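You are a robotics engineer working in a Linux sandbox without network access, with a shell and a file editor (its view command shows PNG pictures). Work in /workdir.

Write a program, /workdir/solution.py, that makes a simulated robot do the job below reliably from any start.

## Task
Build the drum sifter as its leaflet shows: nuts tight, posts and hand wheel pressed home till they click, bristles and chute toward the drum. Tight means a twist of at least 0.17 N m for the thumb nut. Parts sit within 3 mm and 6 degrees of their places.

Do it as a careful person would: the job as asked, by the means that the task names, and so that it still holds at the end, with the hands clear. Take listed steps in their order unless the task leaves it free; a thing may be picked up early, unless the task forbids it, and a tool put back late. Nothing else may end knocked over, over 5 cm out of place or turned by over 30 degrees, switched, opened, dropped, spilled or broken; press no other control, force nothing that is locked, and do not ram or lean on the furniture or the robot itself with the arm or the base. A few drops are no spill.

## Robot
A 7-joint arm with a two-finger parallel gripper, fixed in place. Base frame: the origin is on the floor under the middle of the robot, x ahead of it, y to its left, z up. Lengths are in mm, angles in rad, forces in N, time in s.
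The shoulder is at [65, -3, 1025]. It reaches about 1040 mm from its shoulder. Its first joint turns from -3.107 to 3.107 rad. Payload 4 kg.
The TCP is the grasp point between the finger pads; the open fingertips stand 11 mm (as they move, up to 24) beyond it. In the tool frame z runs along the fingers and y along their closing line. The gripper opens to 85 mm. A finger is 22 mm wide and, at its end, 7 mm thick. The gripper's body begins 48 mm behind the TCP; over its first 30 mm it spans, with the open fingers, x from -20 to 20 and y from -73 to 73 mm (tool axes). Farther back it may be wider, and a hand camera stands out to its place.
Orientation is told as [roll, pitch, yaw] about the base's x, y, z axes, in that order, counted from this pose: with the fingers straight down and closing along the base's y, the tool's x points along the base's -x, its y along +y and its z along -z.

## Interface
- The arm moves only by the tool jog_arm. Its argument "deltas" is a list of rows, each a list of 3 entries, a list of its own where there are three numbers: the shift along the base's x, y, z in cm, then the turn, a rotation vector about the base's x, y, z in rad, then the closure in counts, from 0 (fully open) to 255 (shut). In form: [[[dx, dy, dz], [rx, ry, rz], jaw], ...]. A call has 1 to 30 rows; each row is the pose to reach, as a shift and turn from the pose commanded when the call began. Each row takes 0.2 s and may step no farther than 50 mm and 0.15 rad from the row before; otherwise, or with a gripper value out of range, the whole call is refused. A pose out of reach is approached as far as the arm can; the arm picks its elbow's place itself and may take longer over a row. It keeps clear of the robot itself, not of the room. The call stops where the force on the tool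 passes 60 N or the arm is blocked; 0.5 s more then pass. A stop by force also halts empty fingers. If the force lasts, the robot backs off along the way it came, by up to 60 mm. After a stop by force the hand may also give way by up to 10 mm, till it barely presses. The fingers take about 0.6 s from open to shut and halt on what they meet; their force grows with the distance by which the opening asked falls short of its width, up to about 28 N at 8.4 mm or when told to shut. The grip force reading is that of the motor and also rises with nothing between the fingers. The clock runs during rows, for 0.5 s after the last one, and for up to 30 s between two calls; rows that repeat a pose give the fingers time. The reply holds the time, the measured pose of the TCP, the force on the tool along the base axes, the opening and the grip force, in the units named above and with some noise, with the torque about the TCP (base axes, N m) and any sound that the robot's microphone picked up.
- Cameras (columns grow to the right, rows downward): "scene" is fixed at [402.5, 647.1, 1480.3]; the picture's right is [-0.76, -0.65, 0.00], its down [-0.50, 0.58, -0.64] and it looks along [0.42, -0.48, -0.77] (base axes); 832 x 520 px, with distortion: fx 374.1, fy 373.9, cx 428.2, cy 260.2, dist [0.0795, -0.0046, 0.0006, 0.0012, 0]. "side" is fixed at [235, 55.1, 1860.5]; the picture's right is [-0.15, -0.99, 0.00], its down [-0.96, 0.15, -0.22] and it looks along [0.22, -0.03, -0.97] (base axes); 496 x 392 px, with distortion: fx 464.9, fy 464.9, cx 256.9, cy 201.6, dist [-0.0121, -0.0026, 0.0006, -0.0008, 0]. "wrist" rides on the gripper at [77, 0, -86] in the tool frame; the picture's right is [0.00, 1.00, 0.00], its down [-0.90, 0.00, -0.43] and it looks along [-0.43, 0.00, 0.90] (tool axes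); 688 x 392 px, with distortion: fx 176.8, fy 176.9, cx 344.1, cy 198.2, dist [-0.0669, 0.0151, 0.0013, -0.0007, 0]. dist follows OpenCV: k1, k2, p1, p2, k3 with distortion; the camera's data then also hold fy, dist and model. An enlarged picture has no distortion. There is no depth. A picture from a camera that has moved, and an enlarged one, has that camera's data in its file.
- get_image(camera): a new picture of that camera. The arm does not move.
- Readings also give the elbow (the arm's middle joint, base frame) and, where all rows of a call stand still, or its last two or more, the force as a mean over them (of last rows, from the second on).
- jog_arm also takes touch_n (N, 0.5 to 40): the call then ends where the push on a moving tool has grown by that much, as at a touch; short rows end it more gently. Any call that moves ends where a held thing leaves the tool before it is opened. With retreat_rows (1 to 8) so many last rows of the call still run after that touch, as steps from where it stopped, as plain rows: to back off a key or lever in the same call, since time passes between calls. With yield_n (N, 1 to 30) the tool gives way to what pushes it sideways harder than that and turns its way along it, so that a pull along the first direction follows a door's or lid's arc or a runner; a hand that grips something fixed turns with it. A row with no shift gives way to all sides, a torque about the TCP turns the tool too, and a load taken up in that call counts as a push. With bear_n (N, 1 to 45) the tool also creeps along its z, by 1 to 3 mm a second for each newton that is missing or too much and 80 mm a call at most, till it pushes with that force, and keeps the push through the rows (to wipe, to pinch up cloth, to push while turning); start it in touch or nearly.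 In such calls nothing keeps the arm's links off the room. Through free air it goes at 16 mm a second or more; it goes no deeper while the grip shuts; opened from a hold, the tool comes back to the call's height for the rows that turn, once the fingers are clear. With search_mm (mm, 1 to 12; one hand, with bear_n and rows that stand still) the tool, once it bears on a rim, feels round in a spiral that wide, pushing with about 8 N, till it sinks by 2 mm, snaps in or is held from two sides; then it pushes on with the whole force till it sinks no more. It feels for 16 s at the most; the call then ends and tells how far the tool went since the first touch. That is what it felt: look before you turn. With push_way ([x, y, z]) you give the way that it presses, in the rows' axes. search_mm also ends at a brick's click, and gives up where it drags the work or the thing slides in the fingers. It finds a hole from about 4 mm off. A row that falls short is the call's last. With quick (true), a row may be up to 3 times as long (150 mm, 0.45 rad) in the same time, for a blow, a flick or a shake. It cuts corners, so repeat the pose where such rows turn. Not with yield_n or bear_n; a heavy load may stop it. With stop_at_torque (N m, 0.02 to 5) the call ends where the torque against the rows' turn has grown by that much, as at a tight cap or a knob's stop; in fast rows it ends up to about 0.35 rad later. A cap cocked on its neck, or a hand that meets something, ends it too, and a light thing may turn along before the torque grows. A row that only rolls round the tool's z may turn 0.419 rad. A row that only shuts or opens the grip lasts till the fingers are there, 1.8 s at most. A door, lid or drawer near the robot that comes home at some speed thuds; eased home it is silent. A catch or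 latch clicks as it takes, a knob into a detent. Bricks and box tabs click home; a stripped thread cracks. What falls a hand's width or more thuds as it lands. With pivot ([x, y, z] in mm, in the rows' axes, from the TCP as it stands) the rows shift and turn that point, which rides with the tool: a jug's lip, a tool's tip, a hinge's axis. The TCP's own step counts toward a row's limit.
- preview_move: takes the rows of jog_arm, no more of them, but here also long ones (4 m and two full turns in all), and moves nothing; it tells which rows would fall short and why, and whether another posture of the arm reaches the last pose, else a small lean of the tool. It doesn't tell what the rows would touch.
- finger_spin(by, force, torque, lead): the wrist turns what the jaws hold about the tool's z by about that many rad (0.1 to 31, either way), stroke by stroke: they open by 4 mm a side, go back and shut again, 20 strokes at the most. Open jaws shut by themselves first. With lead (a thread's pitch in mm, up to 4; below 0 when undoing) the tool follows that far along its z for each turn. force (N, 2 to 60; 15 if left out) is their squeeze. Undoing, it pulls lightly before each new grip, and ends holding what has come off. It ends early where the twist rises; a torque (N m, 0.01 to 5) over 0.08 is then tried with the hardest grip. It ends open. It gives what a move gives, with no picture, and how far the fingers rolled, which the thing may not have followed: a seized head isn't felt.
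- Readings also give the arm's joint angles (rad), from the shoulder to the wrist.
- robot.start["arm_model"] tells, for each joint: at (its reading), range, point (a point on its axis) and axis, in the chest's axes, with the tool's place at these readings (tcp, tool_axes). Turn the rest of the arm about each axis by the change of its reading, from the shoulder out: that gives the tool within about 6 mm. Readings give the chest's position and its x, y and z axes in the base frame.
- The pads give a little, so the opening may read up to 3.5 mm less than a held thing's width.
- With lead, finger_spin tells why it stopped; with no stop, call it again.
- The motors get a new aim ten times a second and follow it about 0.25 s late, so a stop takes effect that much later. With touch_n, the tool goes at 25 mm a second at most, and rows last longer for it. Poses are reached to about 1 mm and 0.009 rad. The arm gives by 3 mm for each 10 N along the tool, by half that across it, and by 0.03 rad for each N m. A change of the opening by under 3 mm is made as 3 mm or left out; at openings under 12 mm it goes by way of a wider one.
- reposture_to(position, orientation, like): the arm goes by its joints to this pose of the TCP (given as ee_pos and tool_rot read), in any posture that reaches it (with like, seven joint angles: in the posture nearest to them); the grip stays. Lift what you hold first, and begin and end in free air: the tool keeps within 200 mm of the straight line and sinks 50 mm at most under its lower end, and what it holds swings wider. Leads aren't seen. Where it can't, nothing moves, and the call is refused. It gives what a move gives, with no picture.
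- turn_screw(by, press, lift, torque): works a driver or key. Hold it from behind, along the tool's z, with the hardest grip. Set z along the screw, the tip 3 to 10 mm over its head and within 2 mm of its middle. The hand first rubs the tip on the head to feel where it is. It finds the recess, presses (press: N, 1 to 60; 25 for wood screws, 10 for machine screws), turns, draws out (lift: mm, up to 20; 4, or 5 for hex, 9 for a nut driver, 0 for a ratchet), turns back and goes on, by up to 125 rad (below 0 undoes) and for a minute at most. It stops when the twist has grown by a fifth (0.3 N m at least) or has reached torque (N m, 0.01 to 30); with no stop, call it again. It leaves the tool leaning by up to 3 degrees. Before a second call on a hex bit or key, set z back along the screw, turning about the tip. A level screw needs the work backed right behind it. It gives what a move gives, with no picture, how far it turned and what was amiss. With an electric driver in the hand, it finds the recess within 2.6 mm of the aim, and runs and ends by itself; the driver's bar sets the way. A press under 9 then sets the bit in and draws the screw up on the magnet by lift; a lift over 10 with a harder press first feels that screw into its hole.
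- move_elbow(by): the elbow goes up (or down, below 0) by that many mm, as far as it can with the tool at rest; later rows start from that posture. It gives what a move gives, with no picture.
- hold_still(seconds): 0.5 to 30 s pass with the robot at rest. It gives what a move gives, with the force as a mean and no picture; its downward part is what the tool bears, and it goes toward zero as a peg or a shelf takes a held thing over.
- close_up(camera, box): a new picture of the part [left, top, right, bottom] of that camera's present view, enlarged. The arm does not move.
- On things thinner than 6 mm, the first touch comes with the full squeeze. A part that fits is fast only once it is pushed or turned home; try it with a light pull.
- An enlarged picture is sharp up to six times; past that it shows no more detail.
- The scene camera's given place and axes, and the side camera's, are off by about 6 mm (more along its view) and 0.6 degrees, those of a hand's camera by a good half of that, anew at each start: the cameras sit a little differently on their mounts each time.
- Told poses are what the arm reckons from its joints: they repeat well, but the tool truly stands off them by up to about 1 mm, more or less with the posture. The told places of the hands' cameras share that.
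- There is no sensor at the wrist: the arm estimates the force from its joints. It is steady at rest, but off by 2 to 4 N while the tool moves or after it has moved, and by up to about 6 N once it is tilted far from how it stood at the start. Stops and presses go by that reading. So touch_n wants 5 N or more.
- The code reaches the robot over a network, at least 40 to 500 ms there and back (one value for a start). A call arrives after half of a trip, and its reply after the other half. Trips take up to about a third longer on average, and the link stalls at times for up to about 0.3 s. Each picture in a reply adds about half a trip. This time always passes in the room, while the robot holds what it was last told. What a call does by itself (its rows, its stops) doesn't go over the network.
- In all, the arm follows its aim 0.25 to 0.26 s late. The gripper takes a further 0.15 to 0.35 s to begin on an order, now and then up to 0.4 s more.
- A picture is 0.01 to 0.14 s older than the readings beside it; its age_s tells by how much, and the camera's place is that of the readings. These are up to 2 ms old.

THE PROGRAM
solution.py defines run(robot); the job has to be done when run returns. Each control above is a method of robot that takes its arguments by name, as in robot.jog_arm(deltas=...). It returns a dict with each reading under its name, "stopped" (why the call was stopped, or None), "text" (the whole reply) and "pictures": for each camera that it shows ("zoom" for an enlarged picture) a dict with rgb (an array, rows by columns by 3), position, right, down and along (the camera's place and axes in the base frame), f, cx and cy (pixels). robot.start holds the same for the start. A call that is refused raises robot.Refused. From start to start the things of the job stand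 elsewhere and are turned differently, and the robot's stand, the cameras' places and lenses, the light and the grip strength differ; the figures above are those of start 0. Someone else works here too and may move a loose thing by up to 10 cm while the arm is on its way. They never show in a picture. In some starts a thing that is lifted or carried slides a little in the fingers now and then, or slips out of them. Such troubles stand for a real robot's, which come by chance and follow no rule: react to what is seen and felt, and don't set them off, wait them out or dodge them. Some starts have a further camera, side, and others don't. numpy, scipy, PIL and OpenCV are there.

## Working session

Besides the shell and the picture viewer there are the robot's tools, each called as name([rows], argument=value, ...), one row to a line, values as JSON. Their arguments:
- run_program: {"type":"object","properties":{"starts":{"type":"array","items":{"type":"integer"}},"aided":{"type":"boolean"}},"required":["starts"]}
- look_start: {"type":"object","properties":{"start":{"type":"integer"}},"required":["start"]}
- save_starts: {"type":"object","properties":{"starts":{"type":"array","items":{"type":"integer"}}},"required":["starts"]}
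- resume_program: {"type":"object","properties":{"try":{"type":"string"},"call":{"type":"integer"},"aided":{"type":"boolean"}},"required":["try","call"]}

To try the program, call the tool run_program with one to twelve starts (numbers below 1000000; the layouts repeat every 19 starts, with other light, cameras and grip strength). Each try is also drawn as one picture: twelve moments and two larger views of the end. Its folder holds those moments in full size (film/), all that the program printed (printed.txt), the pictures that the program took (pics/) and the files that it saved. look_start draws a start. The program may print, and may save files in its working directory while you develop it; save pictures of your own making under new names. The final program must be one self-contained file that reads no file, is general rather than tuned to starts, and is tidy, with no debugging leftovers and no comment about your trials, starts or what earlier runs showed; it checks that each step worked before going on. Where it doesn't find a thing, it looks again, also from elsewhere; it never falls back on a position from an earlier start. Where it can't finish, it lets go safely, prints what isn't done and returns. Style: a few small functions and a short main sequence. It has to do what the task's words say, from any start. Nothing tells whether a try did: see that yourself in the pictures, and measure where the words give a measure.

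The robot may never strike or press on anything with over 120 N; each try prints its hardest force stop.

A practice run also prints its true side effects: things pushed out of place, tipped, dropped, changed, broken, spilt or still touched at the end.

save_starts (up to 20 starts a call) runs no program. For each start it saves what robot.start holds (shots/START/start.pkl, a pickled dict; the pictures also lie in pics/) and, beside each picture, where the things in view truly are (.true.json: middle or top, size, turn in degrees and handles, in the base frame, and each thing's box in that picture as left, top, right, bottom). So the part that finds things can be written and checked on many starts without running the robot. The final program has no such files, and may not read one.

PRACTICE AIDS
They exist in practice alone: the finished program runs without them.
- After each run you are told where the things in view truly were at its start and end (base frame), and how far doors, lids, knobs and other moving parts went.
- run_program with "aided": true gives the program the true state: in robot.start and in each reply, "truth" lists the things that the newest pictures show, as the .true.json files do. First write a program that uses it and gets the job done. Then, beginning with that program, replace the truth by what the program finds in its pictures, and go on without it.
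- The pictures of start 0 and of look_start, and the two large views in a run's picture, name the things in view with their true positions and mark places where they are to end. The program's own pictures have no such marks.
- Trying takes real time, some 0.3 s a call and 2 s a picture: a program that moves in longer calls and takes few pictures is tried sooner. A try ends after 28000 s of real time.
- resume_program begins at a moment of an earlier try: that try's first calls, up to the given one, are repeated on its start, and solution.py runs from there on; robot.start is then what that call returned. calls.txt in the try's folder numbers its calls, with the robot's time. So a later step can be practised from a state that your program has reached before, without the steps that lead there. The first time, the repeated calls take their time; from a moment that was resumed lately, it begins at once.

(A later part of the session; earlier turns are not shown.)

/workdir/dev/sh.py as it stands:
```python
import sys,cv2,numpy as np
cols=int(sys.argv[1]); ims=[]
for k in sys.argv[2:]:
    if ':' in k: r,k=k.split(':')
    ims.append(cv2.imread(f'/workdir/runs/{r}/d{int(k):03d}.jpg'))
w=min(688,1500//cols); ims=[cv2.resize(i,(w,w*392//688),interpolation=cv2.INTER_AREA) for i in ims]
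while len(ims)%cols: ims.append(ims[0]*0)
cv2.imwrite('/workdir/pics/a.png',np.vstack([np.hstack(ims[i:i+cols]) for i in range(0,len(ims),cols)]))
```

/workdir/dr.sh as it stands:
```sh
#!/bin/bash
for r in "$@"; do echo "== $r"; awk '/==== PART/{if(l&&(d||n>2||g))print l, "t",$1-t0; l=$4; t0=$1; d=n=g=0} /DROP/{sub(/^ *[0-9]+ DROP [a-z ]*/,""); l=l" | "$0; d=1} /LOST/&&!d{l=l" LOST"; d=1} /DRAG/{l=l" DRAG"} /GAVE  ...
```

```bash
cd /workdir; ./dr.sh $(cd runs; ls -d 034_*) | cut -c1-150
```

```text
== 034_start104
drum p4 | 13/22 at [113.8, 15.5] h 180 p4 t 218
nut p5 | 11/17 at [-172.0, -23.6] h 165 p24 p106 p35 p16 t 157
nut p85 p4 p1 | 3/23 at [-123.3, -203.2] h 50 p0 t 147
nut p74 p15 | 11/23 at [-222.6, -73.9] h 53.3 p0 | 10/25 at [-67.5, -174.2] h 50 p0 t 131
nut p1010 p10 | 6/24 at [-399.3, -49.7] h 50 p1 | 4/34 at [-350.3, -58.0] h 50 p0 t 139
post p2 | 6/22 at [156.2, 112.4] h 58.2 p1020 p1010 p1010 p1010 p1010 p1010 p1010 p1010 p1010 p1010 p1020 p1010 p1010 p1010 p1010 p1010 p1010 p1010 p1
post p2
== 034_start105
keeper p18 | 7/29 at [-217.0, -98.3] h 50 p16 t 106
keeper p17 | 1/21 at [-428.1, -121.1] h 50 p17 t 104
nut p13 | 12/16 at [-120.0, -27.0] h 170 GAVEUP t 261
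nut p13 | 1/13 at [-84.7, 123.6] h 112 p15 t 103
nut p1010 p25 | 4/25 at [-395.0, 83.2] h 50.2 p4110 p386 p1020 p46 p0 t 183
nut p1060 p43 p0 | 2/29 at [-55.5, -152.7] h 50 p0 | 7/26 at [80.8, -138.9] h 72.2 p2160 p371 p1020 p23 p0 t 265
wheel p24 | 1/32 at [291.2, 201.0] h 119 p1020 p312 p1020 p317 | 6/34 at [292.1, 163.2] h 152 p1020 p326 p0 t 248
post p2 | 6/30 at [305.2, 15.7] h 56.7 p2 | 9/27 at [208.5, -116.3] h 50 p1020 p270 p26 t 188
brush p11 | 3/36 at [261.7, -14.7] h 50 p11 | 11/33 at [291.8, 45.0] h 50 p8 t 135
hopper p5 | 13/22 at [-233.4, -14.0] h 115 p27
== 034_start114
stand p0 | 10/28 at [-171.0, -109.1] h 62 p0 t 101
keeper p19 | 8/20 at [-249.1, -42.2] h 50 p8 t 79
nut p3 | 3/19 at [-377.5, -106.1] h 55.6 p4110 p377 | 3/66 at [-372.5, -120.4] h 87.7 p4110 p366 p2070 p35 p0 t 234
nut p89 p16 | 1/26 at [-195.3, 192.8] h 50 p89 p17 p0 t 125
nut p81 p9 | 5/22 at [-321.0, 66.2] h 50 p8 p8 p14 t 127
wheel p25 | 9/22 at [277.5, -86.7] h 51.3 p17 t 94
post p2 | 12/26 at [125.4, 123.3] h 57.5 p1030 p489 p1030 p1020 p1030 p1020 p1030 p1020 p1030 p1020 GAVEUP t 127
post p2 | 11/17 at [-17.9, 78.5] h 75.4 p102 p36 p2 t 151
post p2 | 7/14 at [134.6, 92.7] h 50 GAVEUP
== 034_start115
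keeper p1010 p51 p1010 p1010 p1010 p1010 p1010 p1010 p1010 p1010 GAVEUP t 92
post p1 | 1/29 at [350.5, 83.8] h 50 p1 t 107
post p1 | 1/28 at [250.5, 84.8] h 74.2 p1 t 112
post p2 | 3/26 at [313.9, 37.3] h 74 p107 p35 p2 t 128
brush p20 | 10/36 at [298.2, 18.0] h 51.9 p4 | 13/31 at [304.1, 22.6] h 70.7 p7 | 9/22 at [203.8, 118.2] h 112 p24 p12 p19 p18 p29 p28 p22 p35 p44 GAV
hopper p0
== 034_start117
keeper p20 | 5/40 at [-367.1, -123.6] h 86.8 p20 t 110
nut p89 p14 | 2/21 at [-272.0, 126.1] h 54.1 p90 p16 p0 t 122
nut p1060 p25 p0 t 96
nut p15 | 6/41 at [-158.6, -212.9] h 81.8 p2160 p384 p2070 p61 p0 t 217
wheel p25 | 11/28 at [353.0, -52.8] h 71.1 p15 t 107
post p2 | 3/29 at [305.6, 43.1] h 78 p73 p26 p2 t 144
post p2 | 9/14 at [82.4, 78.9] h 63.3 GAVEUP
== 034_start119
stand p0 | 2/27 at [-292.5, -6.7] h 50 p0 t 107
stand p0 | 10/19 at [-248.3, 1.6] h 58.5 p0 t 105
drum p4 | 8/19 at [132.6, -126.0] h 99.6 p3 t 81
keeper p15 | 8/21 at [-319.8, 28.3] h 50 p19 p30 p52 p42 p52 p42 p54 p51 | 9/16 at [-196.6, -14.7] h 142 p70 p51 t 248
nut p0 | 5/18 at [-332.1, -45.9] h 50 p1 t 82
nut p0 | 11/22 at [-293.7, -7.4] h 50 p12 p12 p14 t 123
nut p1 LOST p1 | 7/18 at [34.6, -152.2] h 50 p2160 p396 p2160 p359 p1080 p20 p2 t 243
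nut p74 p4 p2 | 1/28 at [-96.1, -166.2] h 50 p2 t 128
wheel p439 p4 p13 | 2/34 at [-120.8, -167.1] h 51 p13 t 138
post p2 | 7/42 at [231.8, -66.5] h 53.6 p122 p38 p2 | 9/22 at [-240.4, -31.6] h 50 p1030 p87 p2 t 263
post p2 | 4/29 at [345.4, 7.0] h 53.6 p26 t 100
post p2 | 7/14 at [125.4, 85.9] h 50 p1020 p265 p1020 p342 p108 t 193
brush p9 | 9/22 at [197.0, 96.2] h 50 p1 p4 p1020 p1030 p1030 p1030 p1030 p1030 p1030 p1030 p1030 p1030 p1030 p1030 p1030 p1030 p1030 p1040 p1040 p104
hopper p10
== 034_start122
short p1 | 9/36 at [-59.9, -143.9] h 51.1 p8 t 87
stand p0 | 11/32 at [-244.0, -81.7] h 50 p0 t 95
drum p4 | 7/22 at [254.1, -62.7] h 142 p0 t 100
keeper p23 | 13/36 at [-226.9, -101.9] h 50.5 p11 t 109
keeper p1030 p76 p10 | 2/22 at [-79.3, -176.9] h 83.8 p8 t 148
nut p2 | 12/21 at [-246.1, -46.6] h 81.5 p0 | 9/19 at [-155.1, -152.5] h 62.7 p0 t 114
nut p7 LOST p10 t 103
nut p7 | 3/27 at [-288.1, -124.9] h 67.9 p4120 p358 p1060 p56 p4 t 218
nut p83 p11 LOST p85 p13 p1020 p37 p4 | 9/24 at [5.0, -187.0] h 50 p2160 p350 p1070 p57 p4 | 3/20 at [-21.4, -180.4] h 50 p135 p33 t 352
wheel p23 | 1/26 at [209.5, 19.3] h 50.6 p24 t 122
post p2 | 2/23 at [253.3, 101.6] h 57.1 p2 t 81
post p2 | 1/16 at [201.3, 84.4] h 50 p2 t 82
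brush p15 | 5/29 at [302.0, 130.6] h 50.8 p9 p0 | 4/6 at [-0.0, 55.0] h 193 GAVEUP t 344
hopper p1 | 8/22 at [-269.3, -40.9] h 48.4 p5 p0
```

```bash
cd /workdir && for r in 034_start119 034_start122; do echo == $r; awk '/PART brush/{d=1} /PART hopper/{d=0} d' runs/$r/log.txt | grep -E ' (offset|found brush [0-9]|DROP|LOST|plan|short|DRAG|GAVE)' | cut -c1-130 | head -60; done
```

```text
== 034_start119
 2281 found brush 118 [0.65, 0.7] <506.1 -277.2 747.6 | -0.000 0.000 -1.575> moved [-2.8, 1.1, 1.4] pics [257, 258]
 2281 offset brush 286 -147 0.00374
 2281 plan 9.83 skew 0 w 18 gc 4 lean [0.0, 0.0] q [[-0.0, 0.8, -2.2, 1.5], [-0.0, 1.2, -1.6, 1.4]]
 2304 DROP brush 9/22 at [197.0, 96.2] h 50
 2309 LOST brush <632.2 -201.3 756.8 | 2.226 2.216 -0.003>
 2319 found brush 118 [0.41, 0.02] <677.6 -221.2 741.4 | -0.247 -0.232 1.569> moved [68.1, -19.7, 6.1] pics [260, 261]
 2329 found brush 118 [0.64, 0.7] <672.6 -220.7 739.7 | 0.000 -0.000 1.585> moved [-1.7, 0.4, -5.2] pics [262, 263]
 2329 offset brush 241 -155 3.13
 2329 plan 1.49 skew 0 w 18 gc 0 lean [0.0, 0.0] q [[0.0, 1.1, 1.2, 1.0], [-0.0, 1.2, -1.6, 1.4]]
 2353 found brush 118 [0.56, 0.02] <696.6 -220.4 743.9 | 0.000 0.000 1.568> moved [23.0, -0.2, 4.4] pics [265, 266]
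 2353 offset brush 253 -151 3.14
 2353 plan 4.43 skew 0 w 18 gc 4 lean [0.0, 0.0] q [[-0.0, 1.2, -1.9, 0.8], [-0.0, 1.2, 1.6, 1.4]]
 2377 found brush 118 [0.56, 0.02] <728.1 -221.7 762.1 | 2.204 -1.977 -0.281> moved [29.3, 2.0, -1.7] pics [268, 269]
 2387 found brush 118 [0.46, 0.6] <728.7 -221.6 764.5 | 2.186 -1.970 -0.321> moved [0.3, 0.2, 2.1] pics [270, 271]
 2387 offset brush 268 -151 2.86
 2387 plan 1.02e+03 skew 0 w 18 gc 12 lean [31.7, 30.0] q [[-0.5, 1.6, 1.4, 0.4], [0.5, 1.4, -2.1, 1.2]]
 2387 plan 1.03e+03 skew 0 w 18 gc 12 lean [31.7, 15.1] q [[-0.5, 1.6, 1.4, 0.4], [-0.8, 0.4, 2.4, 2.4]]
 2387 plan 1.03e+03 skew 0 w 18 gc 12 lean [45.0, 30.1] q [[-0.8, 1.5, -1.5, 0.5], [-0.7, 0.7, -0.4, 2.2]]
 2387 plan 1.03e+03 skew 0 w 18 gc 12 lean [45.0, 30.1] q [[-0.7, 1.5, -1.6, 0.4], [-1.0, 0.6, -0.3, 2.4]]
 2387 plan 1.03e+03 skew 0 w 18 gc 12 lean [45.0, 30.1] q [[-0.7, 1.6, -1.6, 0.4], [-1.0, 0.6, -0.3, 2.4]]
 2387 plan 1.03e+03 skew 0 w 18 gc 12 lean [45.0, 30.1] q [[-0.7, 1.6, -1.6, 0.4], [-0.7, 0.7, -0.4, 2.2]]
 2387 plan 1.03e+03 skew 0 w 18 gc 12 lean [45.0, 30.1] q [[-0.7, 1.5, -1.5, 0.5], [-0.7, 0.7, -0.4, 2.2]]
 2387 plan 1.03e+03 skew 0 w 18 gc 12 lean [31.7, 15.1] q [[-0.5, 1.6, -1.7, 0.5], [-0.8, 0.4, -0.8, 2.4]]
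 2387 plan 1.03e+03 skew 0 w 18 gc 12 lean [31.7, 15.1] q [[-0.5, 1.5, -1.6, 0.5], [-0.8, 0.4, -0.8, 2.4]]
 2387 plan 1.03e+03 skew 0 w 18 gc 12 lean [31.7, 15.1] q [[-0.5, 1.5, -1.7, 0.5], [-0.8, 0.4, -0.8, 2.4]]
 2387 plan 1.03e+03 skew 0 w 18 gc 12 lean [31.7, 15.1] q [[-0.5, 1.5, -1.7, 0.5], [-0.8, 0.4, -0.8, 2.4]]
 2387 plan 1.03e+03 skew 0 w 18 gc 12 lean [31.7, 15.1] q [[-0.5, 1.5, -1.7, 0.5], [-0.8, 0.4, -0.8, 2.4]]
 2387 plan 1.03e+03 skew 0 w 18 gc 14 lean [31.7, 15.1] q [[-0.5, 1.6, -1.7, 0.4], [-0.6, 0.5, -0.8, 2.3]]
 2387 plan 1.03e+03 skew 0 w 18 gc 12 lean [45.0, 30.1] q [[-0.8, 1.5, -1.6, 0.4], [-1.0, 0.6, -0.3, 2.4]]
 2387 plan 1.03e+03 skew 0 w 18 gc 14 lean [31.7, 15.1] q [[-0.5, 1.5, -1.7, 0.5], [-0.6, 0.5, -0.8, 2.3]]
 2387 plan 1.04e+03 skew 0 w 18 gc 12 lean [59.1, 45.1] q [[-1.0, 1.6, -1.5, 0.4], [-1.0, 0.8, -0.0, 2.3]]
 2387 plan 1.04e+03 skew 0 w 18 gc 12 lean [59.1, 45.1] q [[-1.0, 1.6, -1.5, 0.4], [-1.0, 0.8, -0.0, 2.3]]
 2387 plan 1.04e+03 skew 0 w 18 gc 12 lean [59.1, 45.1] q [[-1.0, 1.6, -1.5, 0.4], [-0.8, 0.9, -0.2, 2.1]]
 2387 plan 1.03e+03 skew 0 w 18 gc 12 lean [20.3, 0.1] q [[-0.3, 1.6, 1.3, 0.4], [-0.0, 0.3, 1.0, 2.4]]
 2387 plan 1.03e+03 skew 0 w 18 gc 14 lean [31.7, 15.1] q [[-0.5, 1.6, -1.7, 0.4], [-0.6, 0.5, -0.8, 2.3]]
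 2387 plan 1.03e+03 skew 0 w 18 gc 12 lean [20.3, 0.1] q [[-0.3, 1.6, 1.4, 0.5], [-0.0, 0.3, 1.0, 2.4]]
 2387 plan 208 skew 1 w 18 gc 12 lean [20.3, 0.1] q [[-0.3, 1.6, -1.9, 0.3], [-0.0, 0.3, -2.2, 2.4]]
 2387 DRAG <-25.0 -43.3 0.0 | 0.000 0.000 0.000> <721.0 -215.2 791.5 | -1.863 2.429 -0.093>
 2410 short -4.44
 2422 found brush 118 [0.62, 0.66] <705.2 -260.7 756.6 | -2.305 2.134 0.000> moved [4.5, 3.7, -4.7] pics [272, 273]
 2422 offset brush 291 -156 3.06
 2422 plan 26 skew 0 w 18 gc 0 lean [15.0, 15.0] q [[-0.3, 1.1, -1.8, 0.9], [0.3, 1.2, 1.3, 1.4]]
 2483 short 5.02
 2490 short -3.88
 2492 LOST brush <589.6 -0.4 738.8 | -0.001 0.004 -1.587>
 2505 found brush 118 [0.11, 0.06] <616.5 -5.4 787.1 | -1.412 -1.142 1.247> moved [29.9, -2.6, 51.3] pics [280, 281]
 2519 found brush 260 [0.18, 0.06] <559.3 112.1 810.4 | 0.889 1.321 -0.989> moved [-26.4, 99.4, 63.5] pics [282, 283, 284]
 2532 found brush 118 [0.19, 0.05] <592.4 -28.2 825.8 | -1.022 -1.016 -1.427> moved [3.3, -18.3, 79.7] pics [285, 286]
 2633 found brush 118 [0.13, 0.12] <449.9 -561.3 764.0 | -1.257 1.337 -1.105> moved [11.4, -12.2, 15.9] pics [287, 288]
 2738 found brush 118 [0.22, 0.2] <486.9 -533.9 742.6 | 0.362 -0.359 -1.541> moved [2.2, 16.0, -13.3] pics [289, 290]
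 2738 GAVE UP
== 034_start122
 1997 found brush 118 [0.72, 0.79] <754.4 -246.4 759.0 | 3.117 -0.392 -0.000> moved [-0.8, 0.5, 0.2] pics [213, 214]
 1997 offset brush 375 -156 1.82
 1997 plan 15.1 skew 0 w 18 gc 0 lean [15.0, 15.0] q [[0.0, 0.8, -0.1, 1.0], [0.3, 1.1, -1.7, 1.4]]
 2011 DROP brush 5/29 at [302.0, 130.6] h 50.8
 2016 LOST brush <654.5 -218.6 742.6 | 0.037 0.014 3.076>
 2025 found brush 118 [0.6, 0.17] <674.5 -226.9 759.4 | 0.389 0.079 2.981> moved [22.9, -8.2, 15.7] pics [216, 217]
 2034 found brush 118 [0.56, 0.6] <674.6 -226.8 759.8 | 0.387 0.059 2.979> moved [0.2, 0.0, 0.6] pics [218, 219]
 2034 offset brush 325 -138 1.72
 2034 plan 9.96 skew 0 w 18 gc 0 lean [3.3, 15.0] q [[-0.1, 1.1, -0.2, 0.9], [0.3, 1.1, -1.7, 1.4]]
 2063 short 0.0569
 2077 found brush 118 [0.66, 0.71] <593.5 96.5 897.5 | 0.058 -0.068 -1.570> moved [-0.2, 1.3, -0.3] pics [225, 226]
 2077 offset brush 0.343 -0.294 0.0806
 2077 plan 0.618 skew 0 w 18 gc 0 lean [4.6, 0.0] q [[-0.0, 1.1, -1.4, 1.4], [-0.0, 1.2, -1.4, 1.3]]
 2093 DROP brush 4/6 at [-0.0, 55.0] h 193
 2098 LOST brush <592.7 96.5 758.9 | 2.222 2.221 0.007>
 2108 found brush 118 [0.19, 0.02] <574.2 13.7 755.4 | -1.263 -1.121 1.121> moved [-14.4, -81.8, 18.5] pics [228, 229]
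 2121 found brush 260 [0.35, 0.0] <553.4 121.0 876.8 | -0.394 -0.650 1.461> moved [-21.7, 22.1, 141.8] pics [230, 231, 232]
 2130 found brush 118 [0.42, 0.33] <581.4 92.8 895.2 | -0.124 0.116 -1.569> moved [12.0, -25.7, 14.4] pics [233, 234]
 2137 found brush 118 [0.31, 0.27] <497.2 105.5 885.8 | -0.407 -0.572 1.358> moved [-67.8, 9.9, -5.6] pics [235, 236]
 2234 found brush 118 [0.28, 0.18] <480.2 -444.5 761.2 | 2.060 2.060 0.307> moved [0.2, -1.5, -15.9] pics [237, 238]
 2333 found brush 118 [0.21, 0.07] <831.8 495.3 814.7 | 0.853 0.937 -0.294> moved [-32.0, 110.8, 21.2] pics [239, 240]
 2333 GAVE UP
```

```bash
cd /workdir && for r in 034_start114 034_start117 034_start104; do echo == $r; awk '/DROP post (12\/26|7\/14|9\/14|6\/22)/{d=1} /PART/{d=0} d' runs/$r/log.txt | grep -v -E ' \. (circle|travel|straighten|sweep|confirm|locate|_dropping|release/grip|pick/release|cut|handle/release)' | awk '/ plan /{n++; if(n>2)next} !/ plan /{n=0} 1' | cut -c1-140 | head -24; done
```

```text
== 034_start114
 1307 DROP post 12/26 at [125.4, 123.3] h 57.5
 1313 LOST post <697.5 -81.2 740.3 | 0.005 -0.001 -0.475>
 1322 found post 115 [0.33, 0.03] <595.0 -108.8 747.1 | 0.003 1.571 -0.003> moved [-27.3, -27.5, -68.2] pics [155, 156]
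 1339 found post 260 [0.38, 0.05] <709.9 -108.4 748.6 | -0.004 -1.571 -0.004> moved [-62.5, -26.6, -66.7] pics [157, 158, 159]
 1348 found post 115 [0.46, 0.2] <709.4 -112.7 748.2 | -1.388 -1.102 1.366> moved [-0.5, -4.6, -1.4] pics [160, 161]
 1348 offset post 277 -85 1.59
 1348 plan 1.03e+03 skew 0 w 14 gc 2 lean [80.7, 15.0] q [[2.3, 1.7, 0.5, 2.1], [-0.2, 0.8, 0.8, 1.5]]
 1348 plan 489 skew 0 w 14 gc 59 lean [13.1, 0.0] q [[-0.3, 1.0, 0.1, 1.1], [0.0, 0.4, -2.1, 2.2]]
 1353   . pick/grip [516.5, -144.1, 816.1] F [1.1, 0.1, -3.1] w 26 q [-0.3, -0.5, 0.8, 1.0] 
 1356 found post hover [0.52] <710.9 -111.8 750.2 | -0.180 -1.578 0.179> moved [1.5, 1.2, 0.8] pics [162]
 1360   . handle/pick [695.5, -101.2, 798.0] F [-0.4, 0.2, 1.5] w 26 q [0.1, 0.1, 1.0, -0.0] 
 1362   . handle/pick [695.6, -106.3, 772.5] F [-0.1, 1.2, 0.6] w 26 q [0.1, 0.1, 1.0, -0.0] 
 1363   . pick/grip [697.2, -106.0, 776.3] F [0.3, 0.1, 3.8] w 0 q [0.1, 0.1, 1.0, -0.0] 
 1374 found post 115 [0.47, 0.12] <710.1 -122.0 748.1 | 2.083 -0.307 -2.062> moved [-0.8, -9.6, -1.8] pics [163, 164]
 1374 offset post 285 -86 1.58
 1374 plan 1.03e+03 skew 0 w 14 gc 0 lean [86.5, 15.0] q [[2.2, 1.7, -2.1, 2.0], [0.1, 1.6, 0.2, 0.7]]
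 1374 plan 1.02e+03 skew 0 w 14 gc 0 lean [68.9, 42.3] q [[1.6, 1.2, -1.8, 1.8], [-1.0, 0.9, -0.5, 2.1]]
 1387 found post 115 [0.56, 0.56] <710.6 -122.2 747.3 | -1.212 -1.204 1.204> moved [0.5, -0.2, 0.0] pics [165, 166]
 1387 offset post 286 -86 1.57
 1387 plan 1.03e+03 skew 0 w 14 gc 2 lean [77.0, 15.0] q [[2.4, 1.7, 0.2, 2.2], [-0.0, 0.7, 0.0, 1.5]]
 1387 plan 1.02e+03 skew 0 w 14 gc 0 lean [69.3, 42.3] q [[1.6, 1.2, -1.8, 1.8], [-0.7, 1.2, -0.5, 1.8]]
 1397 found post 115 [0.56, 0.6] <710.1 -122.3 746.4 | -1.213 -1.203 1.203> moved [-0.4, 0.0, -0.9] pics [167, 168]
 1397 offset post 285 -86.9 1.57
 1397 plan 1.03e+03 skew 0 w 14 gc 2 lean [86.2, 15.0] q [[2.2, 1.7, 1.0, 2.0], [-0.0, 0.7, 0.0, 1.5]]
== 034_start117
 1474 DROP post 9/14 at [82.4, 78.9] h 63.3
 1480 LOST post <655.4 62.6 740.2 | -0.002 -0.002 -0.050>
 1490 found post 115 [0.37, 0.09] <642.1 84.3 745.5 | -0.187 -0.894 -2.344> moved [-19.4, 69.8, -12.6] pics [169, 170]
 1501 found post 115 [0.38, 0.1] <614.8 227.2 763.7 | -0.102 -0.082 1.510> moved [-29.9, 95.9, 35.5] pics [171, 172]
 1510 found post 115 [0.27, 0.2] <646.6 227.9 760.1 | 0.101 -0.441 -1.850> moved [19.2, 18.1, -8.7] pics [173, 174]
 1522 found post 260 [0.22, 0.1] <650.0 197.2 764.8 | -0.283 -0.735 -1.205> moved [16.8, 11.2, -17.9] pics [175, 176, 177]
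 1534 found post 115 [0.23, 0.12] <530.0 223.0 759.4 | 0.021 0.164 1.128> moved [-65.4, -0.5, -4.7] pics [178, 179]
 1601 found post None [0.31] <712.4 642.1 806.6 | -1.916 0.244 -0.662> moved [147.6, 472.1, -54.1] pics []
 1621 found post 115 [0.08, 0.03] <744.2 672.6 743.1 | 0.737 -0.015 -1.344> moved [-40.5, -63.4, 17.3] pics [180, 181]
 1684 found post None [0.34] <728.6 661.9 806.8 | -1.642 0.908 -0.136> moved [15.7, 20.2, 0.3] pics []
 1706 found post 115 [0.09, 0.04] <826.8 794.2 745.5 | 1.038 0.723 -1.775> moved [32.2, 12.3, -3.6] pics [182, 183]
 1706 GAVE UP
 1710   . _run_code/<module> [650.7, 552.8, 1048.9] F [0.3, 0.1, -1.3] w 20.9 q [-0.2, -0.4, 1.4, 0.1] 
 1710 real 1632 cpu 247 MB 484
== 034_start104
 1456 DROP post 6/22 at [156.2, 112.4] h 58.2
 1460 LOST post <638.1 -9.2 738.9 | 0.001 -0.003 2.039>
 1470 found post 115 [0.51, 0.07] <623.4 -16.2 744.7 | -1.571 -0.004 0.004> moved [-15.0, 68.2, -69.2] pics [155, 156]
 1483 found post 115 [0.55, 0.6] <623.2 -16.7 746.2 | -1.571 -0.002 0.002> moved [-0.3, -0.2, 0.3] pics [157, 158]
 1483 offset post 212 -85.7 1.57
 1483 plan 1.02e+03 skew 0 w 14 gc 0 lean [75.0, 15.0] q [[-1.0, 1.9, 2.3, 0.5], [0.1, 1.6, 0.4, 0.8]]
 1483 plan 1.01e+03 skew 0 w 14 gc 0 lean [64.3, 27.3] q [[-1.0, 1.4, -0.0, 1.1], [0.9, 0.7, -2.3, 2.3]]
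 1508 found post 115 [0.54, 0.61] <623.2 -16.8 746.6 | -1.571 -0.003 0.003> moved [-0.0, -0.1, 0.4] pics [159, 160]
 1508 offset post 212 -85.3 1.57
 1508 plan 1.02e+03 skew 0 w 14 gc 0 lean [75.0, 15.0] q [[-1.0, 1.9, 2.3, 0.5], [0.1, 1.6, 0.4, 0.8]]
 1508 plan 1.01e+03 skew 0 w 14 gc 0 lean [64.3, 27.3] q [[-1.0, 1.4, -0.0, 1.1], [0.9, 0.7, -2.3, 2.3]]
 1534 found post 115 [0.55, 0.59] <623.2 -16.7 746.3 | -1.571 -0.002 0.002> moved [0.1, 0.0, -0.3] pics [161, 162]
 1534 offset post 212 -85.5 1.57
 1534 plan 1.02e+03 skew 0 w 14 gc 0 lean [75.0, 15.0] q [[-1.0, 1.9, 2.3, 0.5], [0.1, 1.6, 0.4, 0.8]]
 1534 plan 1.01e+03 skew 0 w 14 gc 0 lean [64.3, 27.3] q [[-1.0, 1.4, -0.0, 1.1], [0.9, 0.7, -2.3, 2.3]]
 1563 found post 115 [0.51, 0.6] <623.3 -16.9 746.4 | -1.571 -0.003 0.003> moved [0.0, -0.1, 0.1] pics [163, 164]
 1563 offset post 212 -85.4 1.57
 1563 plan 1.02e+03 skew 0 w 14 gc 2 lean [77.0, 15.0] q [[-1.0, 1.8, -0.2, 0.7], [-0.1, 0.7, 0.3, 1.5]]
 1563 plan 1.01e+03 skew 0 w 14 gc 0 lean [64.3, 27.3] q [[-1.0, 1.4, -0.0, 1.1], [0.9, 0.7, -2.3, 2.3]]
 1563 GAVE UP
```

```bash
cd /workdir/dev && python3 sh.py 3 034_start114:165 166 034_start104:159 160 034_start117:169 170 171 175 176; grep -n 'found post' ../runs/034_start114/log.txt | tail -8 | cut -c1-150
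```

```text
956: 1644 found post 115 [0.34, 0.03] <714.5 -100.3 749.5 | -0.302 -1.247 -0.283> moved [-19.6, 16.5, -44.2] pics [197, 198]
959: 1654 found post 115 [0.33, 0.33] <692.9 -70.9 745.3 | 0.504 -0.255 -2.081> moved [10.8, -0.0, 41.2] pics [199, 200]
963: 1668 found post 260 [0.19, 0.25] <715.8 -103.0 747.0 | -0.321 -1.173 -0.313> moved [4.1, -0.5, 2.3] pics [201, 202, 203]
967: 1680 found post 115 [0.25, 0.18] <670.1 -85.0 742.3 | 0.185 -0.559 -1.944> moved [-6.3, 9.6, 37.1] pics [204, 205]
999: 1748 found post None [0.18] <601.6 -60.7 833.6 | 2.616 -0.362 1.332> moved [10.7, -8.8, 18.9] pics []
1003: 1773 found post 115 [0.21, 0.18] <745.4 -104.3 745.3 | 0.959 -1.221 -1.427> moved [14.0, -8.1, -31.1] pics [206, 207]
1037: 1847 found post None [0.1] <345.6 631.4 747.1 | -0.065 -0.180 3.054> moved [-317.2, 703.7, 31.6] pics []
1040: 1866 found post 115 [0.11, 0.02] <381.3 630.3 900.4 | -2.792 -0.818 0.371> moved [17.1, 17.2, 7.9] pics [208, 209]
```

View /workdir/pics/a.png

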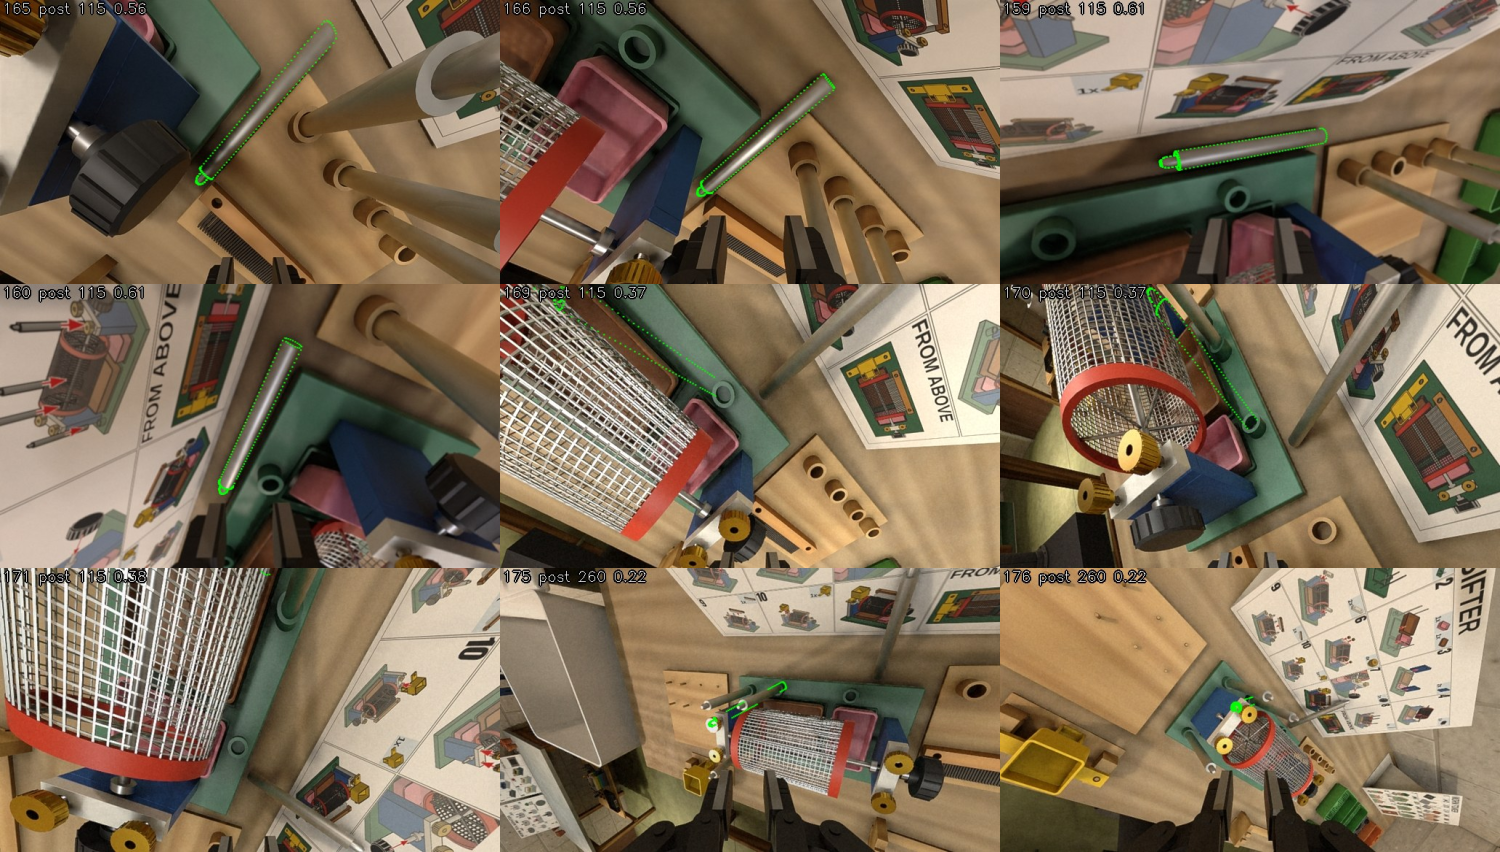

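```bash
cd /workdir && echo 104; awk '/PART short/{d=1} /PART post/{d=0} d' runs/034_start104/log.txt | grep -E 'PART|offset|short |DROP|force|blocked' | cut -c1-150 | head -24; awk '/DROP drum/{d=1} /PART keeper/{d=0} d' runs/034_start104/log.txt | grep -v -E ' \. (circle|straighten|sweep|confirm|locate|_dropping)' | cut -c1-150 | head -40; echo 115;  awk '/PART keeper/{n++} n==2' runs/034_start115/log.txt | grep -E 'found|plan|GAVE' | cut -c1-150 | head -14; awk '/PART keeper/{n++} n==1' runs/034_start115/log.txt | grep -E 'found|plan|GAVE' | cut -c1-150 | head -4
```

```text
104
  230 ==== PART short pan <70.0 0.0 18.0 | 0.000 0.000 0.000>
  242 found short pan 98.1 [0.65, 0.7] <336.5 87.5 738.7 | 0.000 0.000 -2.021> moved [-0.2, -0.1, 0.2] pics [11, 12]
  242 offset short pan 190 -18.2 0.45
  256 found short pan hover [0.63] <337.0 87.0 739.2 | 0.000 0.000 -2.022> moved [0.4, -0.5, 0.5] pics [13]
  286 short 0.546
  298 found short pan 98.1 [0.59, 0.63] <525.9 75.6 756.9 | 0.000 -0.000 1.567> moved [0.2, -0.4, -0.8] pics [18, 19]
  298 offset short pan 0.548 0.00194 0.00118
  298 ==== PART stand <120.0 0.0 18.0 | 0.000 0.000 0.000>
  310 offset stand 444 -8.48 0.032
  358 short 0.358
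  369 offset stand 0.396 -0.00315 0.00982
  369 ==== PART stand <-120.0 0.0 18.0 | 0.000 0.000 0.000>
  380 offset stand 254 -8.98 0.0334
  424 short -0.0273
  434 offset stand 0.521 0.137 0.00178
  434 ==== PART drum <0.0 0.0 112.0 | 0.000 0.000 0.000>
  447 offset drum 335 -49.7 0.0875
  465 DROP drum 13/22 at [113.8, 15.5] h 180
  613 offset drum 43.4 27.2 0.882
  642 short 1.02
  652 offset drum 1.24 0.485 0.000368
  652 ==== PART keeper <120.0 0.0 118.0 | 0.000 0.000 0.000>
  663 offset keeper 495 -108 0.7
  699 short 1.4
  465 DROP drum 13/22 at [113.8, 15.5] h 180
  470   . travel/cut [542.1, -47.0, 983.5] F [0.3, 0.7, 0.0] w 30 q [0.2, -0.2, 1.3, -1.3] 
  472   . cut/grip [542.2, -47.0, 983.6] F [1.7, 1.0, 0.1] w 0 q [0.2, -0.2, 1.3, -1.3] 
  472 LOST drum <541.5 43.9 791.1 | -0.005 0.001 -1.564>
  473   . release/grip [542.2, -47.0, 983.6] F [1.6, 1.1, 0.0] w 14.8 q [0.2, -0.2, 1.3, -1.3] 
  475   . handle/release [542.2, -50.2, 1034.4] F [0.0, 0.2, -0.5] w 14.8 q [0.3, -0.2, 1.4, -1.3] 
  484 found drum 188 [0.24, 0.0] <535.4 104.2 791.4 | 0.125 -0.036 1.285> moved [-2.8, 83.8, 1.4] pics [41, 42]
  495 found drum 260 [0.17, 0.0] <537.3 99.4 786.5 | 1.363 0.929 0.929> moved [0.0, 78.7, -4.7] pics [43, 44, 45]
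  504 found drum 188 [0.26, 0.0] <532.2 103.4 796.8 | -1.577 -0.181 0.034> moved [2.5, 73.1, 6.8] pics [46, 47]
  580 found drum None [0.13] <479.5 64.4 857.1 | -1.921 -0.549 -0.952> moved [-54.8, 32.5, 75.5] pics []
  602 found drum 188 [0.4, 0.14] <516.2 98.4 868.9 | -0.672 -0.690 -1.403> moved [30.0, 26.3, 11.5] pics [48, 49]
  613 found drum 188 [0.15, 0.46] <516.7 98.4 868.8 | -0.670 -0.693 -1.404> moved [0.5, 0.0, -0.1] pics [50, 51]
  613 offset drum 43.4 27.2 0.882
  613 plan 4.72 skew 0 w 8 gc 0 lean [41.1, 9.3] q [[-0.6, 1.4, -0.9, 1.5], [0.2, 0.9, -1.7, 1.7]]
  616   . pick/grip [515.9, 120.0, 1016.2] F [0.1, 1.2, -0.6] w 20 q [0.0, 0.2, 1.4, 1.1] 
  619 found drum hover [0.58] <516.3 99.3 869.0 | 1.750 -1.652 0.813> moved [-0.4, 0.9, 0.2] pics [52]
  623   . handle/pick [518.6, 66.6, 965.8] F [0.8, 2.3, -0.3] w 20 q [0.1, 0.6, 1.4, 0.9] 
  625   . handle/pick [520.0, 49.4, 946.8] F [0.3, 0.7, -0.6] w 20 q [0.1, 0.6, 1.4, 0.9] 
  627   . pick/grip [519.7, 49.3, 947.0] F [-0.2, 0.0, -0.4] w 7.5 q [0.1, 0.6, 1.4, 0.9] 
  629   . handle [520.1, 49.8, 982.7] F [0.5, 0.9, -3.7] w 7.5 q [0.2, 0.6, 1.4, 1.0] 
  629 goal 1.09
  629 path 10 h [59, 82, 104, 139, 148] xy [[54, -8], [48, 61], [12, 0]]
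  633 found base track [0.0] <525.6 145.4 738.9 | -0.000 -0.000 -1.571> moved [0.0, 0.0, 0.0] pics [53]
  633 hold 49 0.30/0.30 <0.5 0.3 2.3 | 0.002 -0.028 -0.002> pic 54
  633 change <-1.1 -0.4 -2.2 | -0.002 0.028 0.002>
  636   . fit_in/align [525.4, 51.9, 885.7] F [-0.5, 1.6, -2.2] w 7.5 q [-0.2, -0.1, 0.9, 1.6] 
  636 found base track [0.03] <525.7 144.9 739.1 | -0.000 -0.000 -1.571> moved [0.1, -0.5, 0.2] pics [55]
  636 hold 0 0.28/0.28 <0.1 0.2 0.2 | 0.000 0.001 -0.000> pic 56
  636 change <-0.1 -0.2 -0.2 | -0.000 -0.001 0.000>
  639   . fit_in/align [524.8, 51.1, 886.1] F [0.6, 1.3, -3.3] w 7.5 q [-0.2, -0.1, 0.9, 1.6] 
  642   . lay/advance [525.2, 52.0, 865.2] F [-0.2, 0.8, -3.0] w 7.5 q [-0.2, -0.1, 0.9, 1.6] stopped in row 13 TOUCH
  642 short 1.02
  644   . release/grip [525.3, 52.1, 865.3] F [0.4, 1.1, 0.5] w 15.2 q [-0.2, -0.1, 0.9, 1.6] 
  645   . handle/release [525.4, 46.7, 915.3] F [-0.7, 1.4, -0.5] w 15.2 q [-0.2, -0.1, 1.0, 1.6] 
  652 found drum 188 [0.55, 0.56] <526.4 144.5 851.4 | 2.221 -2.222 -0.000> moved [0.7, -1.0, -0.1] pics [57, 58]
  652 offset drum 1.24 0.485 0.000368
115
  514 found keeper 81.4 [0.52, 0.56] <642.8 656.8 748.8 | -2.557 -1.826 -0.000> moved [0.3, 0.4, -2.1] pics [56, 57]
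  514 plan 1.01e+03 skew 0 w 18 gc 2 lean [0.0, 0.0] q [[0.0, 1.6, 1.2, 0.0], [0.0, 1.1, 0.6, 1.3]]
  514 plan 51.6 skew 0 w 80 gc 14 lean [30.0, 15.1] q [[0.3, 1.0, -0.6, 0.3], [-0.5, 0.6, 2.2, 2.0]]
  524 found keeper hover [0.72] <642.2 655.1 740.5 | 0.000 -0.000 1.242> moved [0.1, -0.6, 0.5] pics [58]
  540 found keeper 81.4 [0.27, 0.01] <658.0 726.9 759.0 | -0.498 0.799 1.265> moved [17.3, 76.1, 16.4] pics [59, 60]
  554 found keeper 260 [0.41, 0.01] <634.5 740.2 754.2 | -0.499 0.717 1.187> moved [-6.2, 89.2, 11.8] pics [61, 62, 63]
  563 found keeper 81.4 [0.45, 0.43] <637.5 747.9 740.0 | -0.000 0.000 -1.902> moved [1.6, 3.6, -12.3] pics [64, 65]
  563 plan 1.01e+03 skew 0 w 18 gc 2 lean [0.0, 0.0] q [[0.0, 1.6, -1.9, 0.0], [-0.0, 1.1, 0.6, 1.3]]
  563 plan 1.01e+03 skew 0 w 18 gc 0 lean [0.0, 0.0] q [[0.0, 1.6, 1.2, 0.0], [0.0, 0.5, -0.0, 2.0]]
  573 found keeper 81.4 [0.48, 0.52] <637.2 747.7 739.6 | -0.000 0.000 -1.903> moved [-0.3, -0.2, -0.4] pics [66, 67]
  573 plan 1.01e+03 skew 0 w 18 gc 2 lean [0.0, 0.0] q [[0.0, 1.6, 1.2, 0.0], [-0.0, 1.1, 0.6, 1.3]]
  573 plan 1.01e+03 skew 0 w 18 gc 0 lean [0.0, 0.0] q [[0.0, 1.6, -1.9, 0.0], [0.0, 0.5, -0.0, 2.0]]
  582 found keeper 81.4 [0.55, 0.58] <636.5 747.6 740.4 | -0.000 0.000 -1.903> moved [-0.7, -0.1, 0.8] pics [68, 69]
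  582 plan 1.01e+03 skew 0 w 18 gc 2 lean [0.0, 0.0] q [[0.0, 1.6, 1.2, 0.0], [-0.0, 1.1, 0.6, 1.3]]
  444 found keeper 81.4 [0.71, 0.74] <533.3 645.9 740.2 | 0.000 -0.000 -0.715> moved [-0.4, -0.6, 0.4] pics [47, 48]
  444 plan 24.2 skew 0 w 18 gc 4 lean [15.0, 15.0] q [[-0.0, 1.1, 0.1, 0.5], [-0.1, 0.5, 0.3, 2.0]]
  452 found keeper hover [0.71] <533.7 646.1 740.4 | 0.000 -0.000 -0.715> moved [0.4, 0.2, 0.2] pics [49]
  468 found base track [0.44] <523.5 195.3 740.3 | 0.001 0.001 -1.574> moved [-0.8, 0.1, 0.3] pics [50]
```

```bash
cd /workdir && echo 115 brush; awk '/DROP brush 9\/22/{d=1} /PART/{d=0} d' runs/034_start115/log.txt | grep -E 'found|plan|GAVE|pick/grip|TOUCH' | cut -c1-150 | head -40; echo 105; awk '/DROP nut 12\/16/{d=1} /PART/{d=0} d' runs/034_start105/log.txt | grep -E 'found|plan|GAVE|pick/grip|TOUCH|heard' | cut -c1-150 | head -10
```

```text
115 brush
 1106 found brush 118 [0.36, 0.06] <677.9 -64.7 761.7 | 0.144 -0.037 -1.587> moved [21.7, -55.4, 17.8] pics [134, 135]
 1116 found brush 118 [0.36, 0.21] <677.3 -43.9 759.3 | 2.132 2.125 0.159> moved [2.0, 21.0, -20.9] pics [136, 137]
 1123 found brush 118 [0.34, 0.33] <676.2 -58.9 746.6 | 0.000 0.000 -1.572> moved [-2.8, -14.9, 7.3] pics [138, 139]
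 1123 plan 24.2 skew 0 w 18 gc 14 lean [0.0, 0.0] q [[0.0, 1.0, -1.8, 1.1], [-0.0, 1.2, -1.3, 1.3]]
 1125   . pick/grip [657.7, -63.9, 844.8] F [-0.1, -0.4, -0.6] w 30 q [-0.2, 0.2, 1.1, 1.2] 
 1127 found brush hover [0.29] <677.2 -58.6 764.7 | -2.220 -2.223 -0.000> moved [1.0, 0.3, 0.2] pics [140]
 1133   . pick/grip [678.1, -126.1, 777.9] F [-0.2, -0.2, -1.5] w 0 q [-0.3, 0.3, 1.1, 1.6] 
 1142 found brush 118 [0.38, 0.29] <633.6 -51.1 749.6 | 0.000 -0.000 1.585> moved [-17.6, 7.7, 2.9] pics [141, 142]
 1142 plan 12.1 skew 0 w 18 gc 0 lean [0.0, 0.0] q [[0.0, 0.9, 1.5, 1.3], [-0.0, 1.2, -1.2, 1.2]]
 1144   . pick/grip [604.9, -169.6, 823.1] F [1.2, -0.3, 0.3] w 30 q [-0.3, -0.1, 1.6, 1.2] 
 1150 found brush hover [0.25] <631.7 -49.6 749.4 | 0.000 -0.000 1.587> moved [-2.0, 1.5, -0.2] pics [143]
 1158 found brush 118 [0.36, 0.33] <629.0 -39.9 740.1 | 0.098 0.141 1.566> moved [-3.4, 11.2, -11.7] pics [144, 145]
 1158 plan 19 skew 0 w 18 gc 4 lean [8.9, 0.0] q [[-0.0, 1.2, 1.5, 1.1], [-0.0, 1.2, -1.2, 1.2]]
 1160   . pick/grip [647.9, -49.3, 857.3] F [-1.3, 0.0, -1.5] w 30 q [-0.1, 0.4, 1.3, 1.0] 
 1167 found brush hover [0.24] <628.4 -39.2 743.6 | 0.098 0.141 1.566> moved [-1.3, 0.7, 0.2] pics [146]
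 1172 found brush 118 [0.35, 0.36] <632.6 -39.9 740.3 | 0.000 -0.000 1.560> moved [1.8, -0.3, -1.0] pics [147, 148]
 1172 plan 18.8 skew 0 w 18 gc 4 lean [0.0, 0.0] q [[0.0, 0.9, -1.7, 1.3], [-0.0, 1.2, 2.0, 1.2]]
 1174   . pick/grip [643.7, -41.8, 848.9] F [0.3, -0.3, -0.1] w 30 q [0.2, -0.5, 1.2, -1.1] 
 1182 found brush hover [0.39] <634.8 -40.4 740.1 | 0.000 -0.000 1.571> moved [2.2, -0.4, -0.2] pics [149]
 1187   . handle/pick [634.2, -64.1, 798.5] F [-0.7, -0.1, 2.6] w 30 q [-0.4, 0.3, 1.0, 1.4] stopped in row 3 TOUCH
 1194 found brush 118 [0.38, 0.38] <634.6 -40.9 742.3 | 0.000 -0.000 1.568> moved [-0.1, -0.5, 2.1] pics [150, 151]
 1194 plan 29.5 skew 0 w 18 gc 12 lean [0.0, 0.0] q [[0.0, 0.9, 1.4, 1.3], [-0.0, 1.3, -1.1, 1.1]]
 1197   . pick/grip [589.2, -151.0, 816.7] F [1.0, -0.5, 0.3] w 30 q [-0.4, -0.1, 1.5, 1.1] 
 1202 found brush hover [0.31] <634.3 -39.4 742.4 | 0.000 -0.000 1.566> moved [-0.3, 1.5, 0.1] pics [152]
 1207   . handle/pick [634.5, -106.8, 798.4] F [-0.7, 0.7, 0.1] w 30 q [0.3, -0.3, 1.0, -1.2] stopped in row 3 TOUCH
 1217 found brush 118 [0.37, 0.41] <631.9 -37.3 751.0 | 0.091 0.086 1.568> moved [-1.5, 2.1, 7.0] pics [153, 154]
 1217 plan 28.9 skew 0 w 18 gc 4 lean [6.5, 0.0] q [[-0.0, 1.1, -1.7, 1.2], [-0.0, 1.2, 2.0, 1.2]]
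 1219   . pick/grip [572.6, -47.0, 871.9] F [-1.1, 0.9, -2.3] w 30 q [0.2, 0.8, 0.9, 0.2] 
 1223 found brush hover [0.27] <635.1 -37.7 769.2 | 2.165 -2.164 -0.125> moved [1.2, -0.4, 0.3] pics [155]
 1228 found brush 118 [0.42, 0.32] <635.0 -51.0 750.8 | 0.000 -0.000 1.571> moved [2.2, -13.6, 1.4] pics [156, 157]
 1228 plan 22.1 skew 0 w 18 gc 0 lean [0.0, 0.0] q [[0.0, 0.9, 1.5, 1.3], [-0.0, 1.2, -1.2, 1.2]]
 1231   . pick/grip [586.9, -147.9, 825.9] F [1.0, 0.0, 0.8] w 30 q [-0.3, -0.1, 1.5, 1.2] 
 1236 found brush hover [0.31] <634.2 -49.6 751.5 | 0.000 -0.000 1.569> moved [-0.8, 1.3, 0.6] pics [158]
 1241   . handle/pick [634.2, -49.8, 798.7] F [-0.8, -1.3, -0.3] w 30 q [0.4, -0.3, 1.0, -1.2] stopped in row 5 TOUCH
 1252 found brush 118 [0.39, 0.33] <676.2 -38.1 759.8 | -2.225 -2.218 -0.000> moved [16.0, 11.6, -9.7] pics [159, 160]
 1252 plan 35.4 skew 0 w 18 gc 0 lean [15.0, 15.0] q [[0.3, 1.1, -1.9, 1.1], [0.3, 1.1, -1.5, 1.3]]
 1254   . pick/grip [647.9, -47.4, 858.7] F [-0.1, -1.4, -0.8] w 30 q [-0.2, 0.4, 1.3, 1.0] 
 1257 found brush hover [0.35] <677.3 -37.5 741.9 | 0.000 0.000 -1.576> moved [1.1, 0.7, 0.2] pics [161]
 1263   . pick/grip [677.1, -44.5, 774.8] F [1.0, -1.2, -0.3] w 0 q [-0.5, 0.2, 1.1, 1.7] 
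 1275 found brush 118 [0.53, 0.29] <630.2 -36.8 743.4 | 0.164 0.160 1.609> moved [-19.6, 1.3, -1.4] pics [162, 163]
105
  721   . travel/cut [548.1, 265.7, 938.0] F [-1.4, -0.9, 0.0] w 45.6 q [0.3, -0.2, 1.2, -0.1] heard: thud, thud
  723   . cut/grip [548.0, 265.8, 938.1] F [-1.4, -0.9, 0.1] w 0 q [0.3, -0.2, 1.2, -0.1] heard: thud, thud, thud
  735 found nut 53.8 [0.0, 0.0] <547.9 265.8 738.3 | 0.000 0.000 -2.882> moved [-0.0, 0.0, 0.0] pics [73, 74]
  748 found nut 260 [0.16, 0.0] <365.0 417.9 757.0 | 0.535 2.190 0.692> moved [-177.1, 154.4, 7.0] pics [75, 76, 77]
  757 found nut 53.8 [0.0, 0.0] <547.9 265.8 738.3 | 0.000 0.000 -2.882> moved [-0.0, 0.0, 0.0] pics [78, 79]
  838 found nut None [0.22] <353.0 478.6 750.6 | -0.857 -1.642 1.642> moved [-201.0, 208.5, 4.8] pics []
  853 found nut 53.8 [0.12, 0.04] <332.9 450.1 759.6 | 1.821 0.656 -1.821> moved [-19.7, -29.0, 9.0] pics [80, 81]
  934 found nut None [0.12] <326.7 452.3 756.7 | -0.000 -0.000 2.572> moved [-20.2, -22.0, 13.6] pics []
  951 found nut 53.8 [0.33, 0.11] <347.8 407.3 770.7 | -1.585 -0.488 0.183> moved [18.1, -38.1, 5.9] pics [82, 83]
  951 GAVE UP
```

```bash
cd /workdir && awk '$1>=514 && $1<=536' runs/034_start115/log.txt | cut -c1-200; cd dev; python3 sh.py 4 034_start115:58 59 134 136 138 141 147 162
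```

```text
  514   . _dropping/travel [607.5, 624.4, 832.2] F [-0.3, -2.2, -0.1] w 24.8 q [0.1, 0.3, 0.9, 1.2] 
  514 found keeper 81.4 [0.52, 0.56] <642.8 656.8 748.8 | -2.557 -1.826 -0.000> moved [0.3, 0.4, -2.1] pics [56, 57]
  514 offset keeper 360 -118 0.351
  514 plan 1.01e+03 skew 0 w 18 gc 2 lean [0.0, 0.0] q [[0.0, 1.6, 1.2, 0.0], [0.0, 1.1, 0.6, 1.3]]
  514 plan 51.6 skew 0 w 80 gc 14 lean [30.0, 15.1] q [[0.3, 1.0, -0.6, 0.3], [-0.5, 0.6, 2.2, 2.0]]
  520   . pick/grip [607.5, 624.4, 832.2] F [-0.3, -2.2, -0.2] w 85.3 q [0.1, 0.3, 0.9, 1.2] 
  524   . _dropping/travel [635.8, 637.2, 839.5] F [0.4, -1.2, 1.9] w 85.3 q [-0.1, -0.2, 1.0, 0.5] 
  524 found keeper hover [0.72] <642.2 655.1 740.5 | 0.000 -0.000 1.242> moved [0.1, -0.6, 0.5] pics [58]
  527   . handle/pick [635.3, 637.1, 781.5] F [0.5, -0.4, 1.5] w 85.3 q [-0.1, -0.2, 0.9, 0.6] 
  528   . handle/pick [638.9, 647.3, 758.4] F [1.4, -2.4, 1.6] w 85.3 q [-0.1, -0.2, 1.0, 0.6] 
  530   . pick/grip [639.9, 647.4, 766.1] F [-1.8, -4.0, 8.8] w 0 q [-0.1, -0.2, 0.9, 0.6] 
  532   . release/grip [639.9, 647.3, 765.6] F [0.9, -0.6, 1.7] w 85.3 q [-0.1, -0.2, 0.9, 0.6] 
  534   . pick/release [634.3, 632.0, 803.6] F [0.0, -2.1, 1.6] w 84.8 q [-0.1, -0.2, 0.9, 0.6] 
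  536   . _dropping/travel [596.0, 544.5, 823.9] F [-0.9, -0.8, 0.6] w 85.3 q [-0.0, -0.1, 1.1, 0.5] 
```

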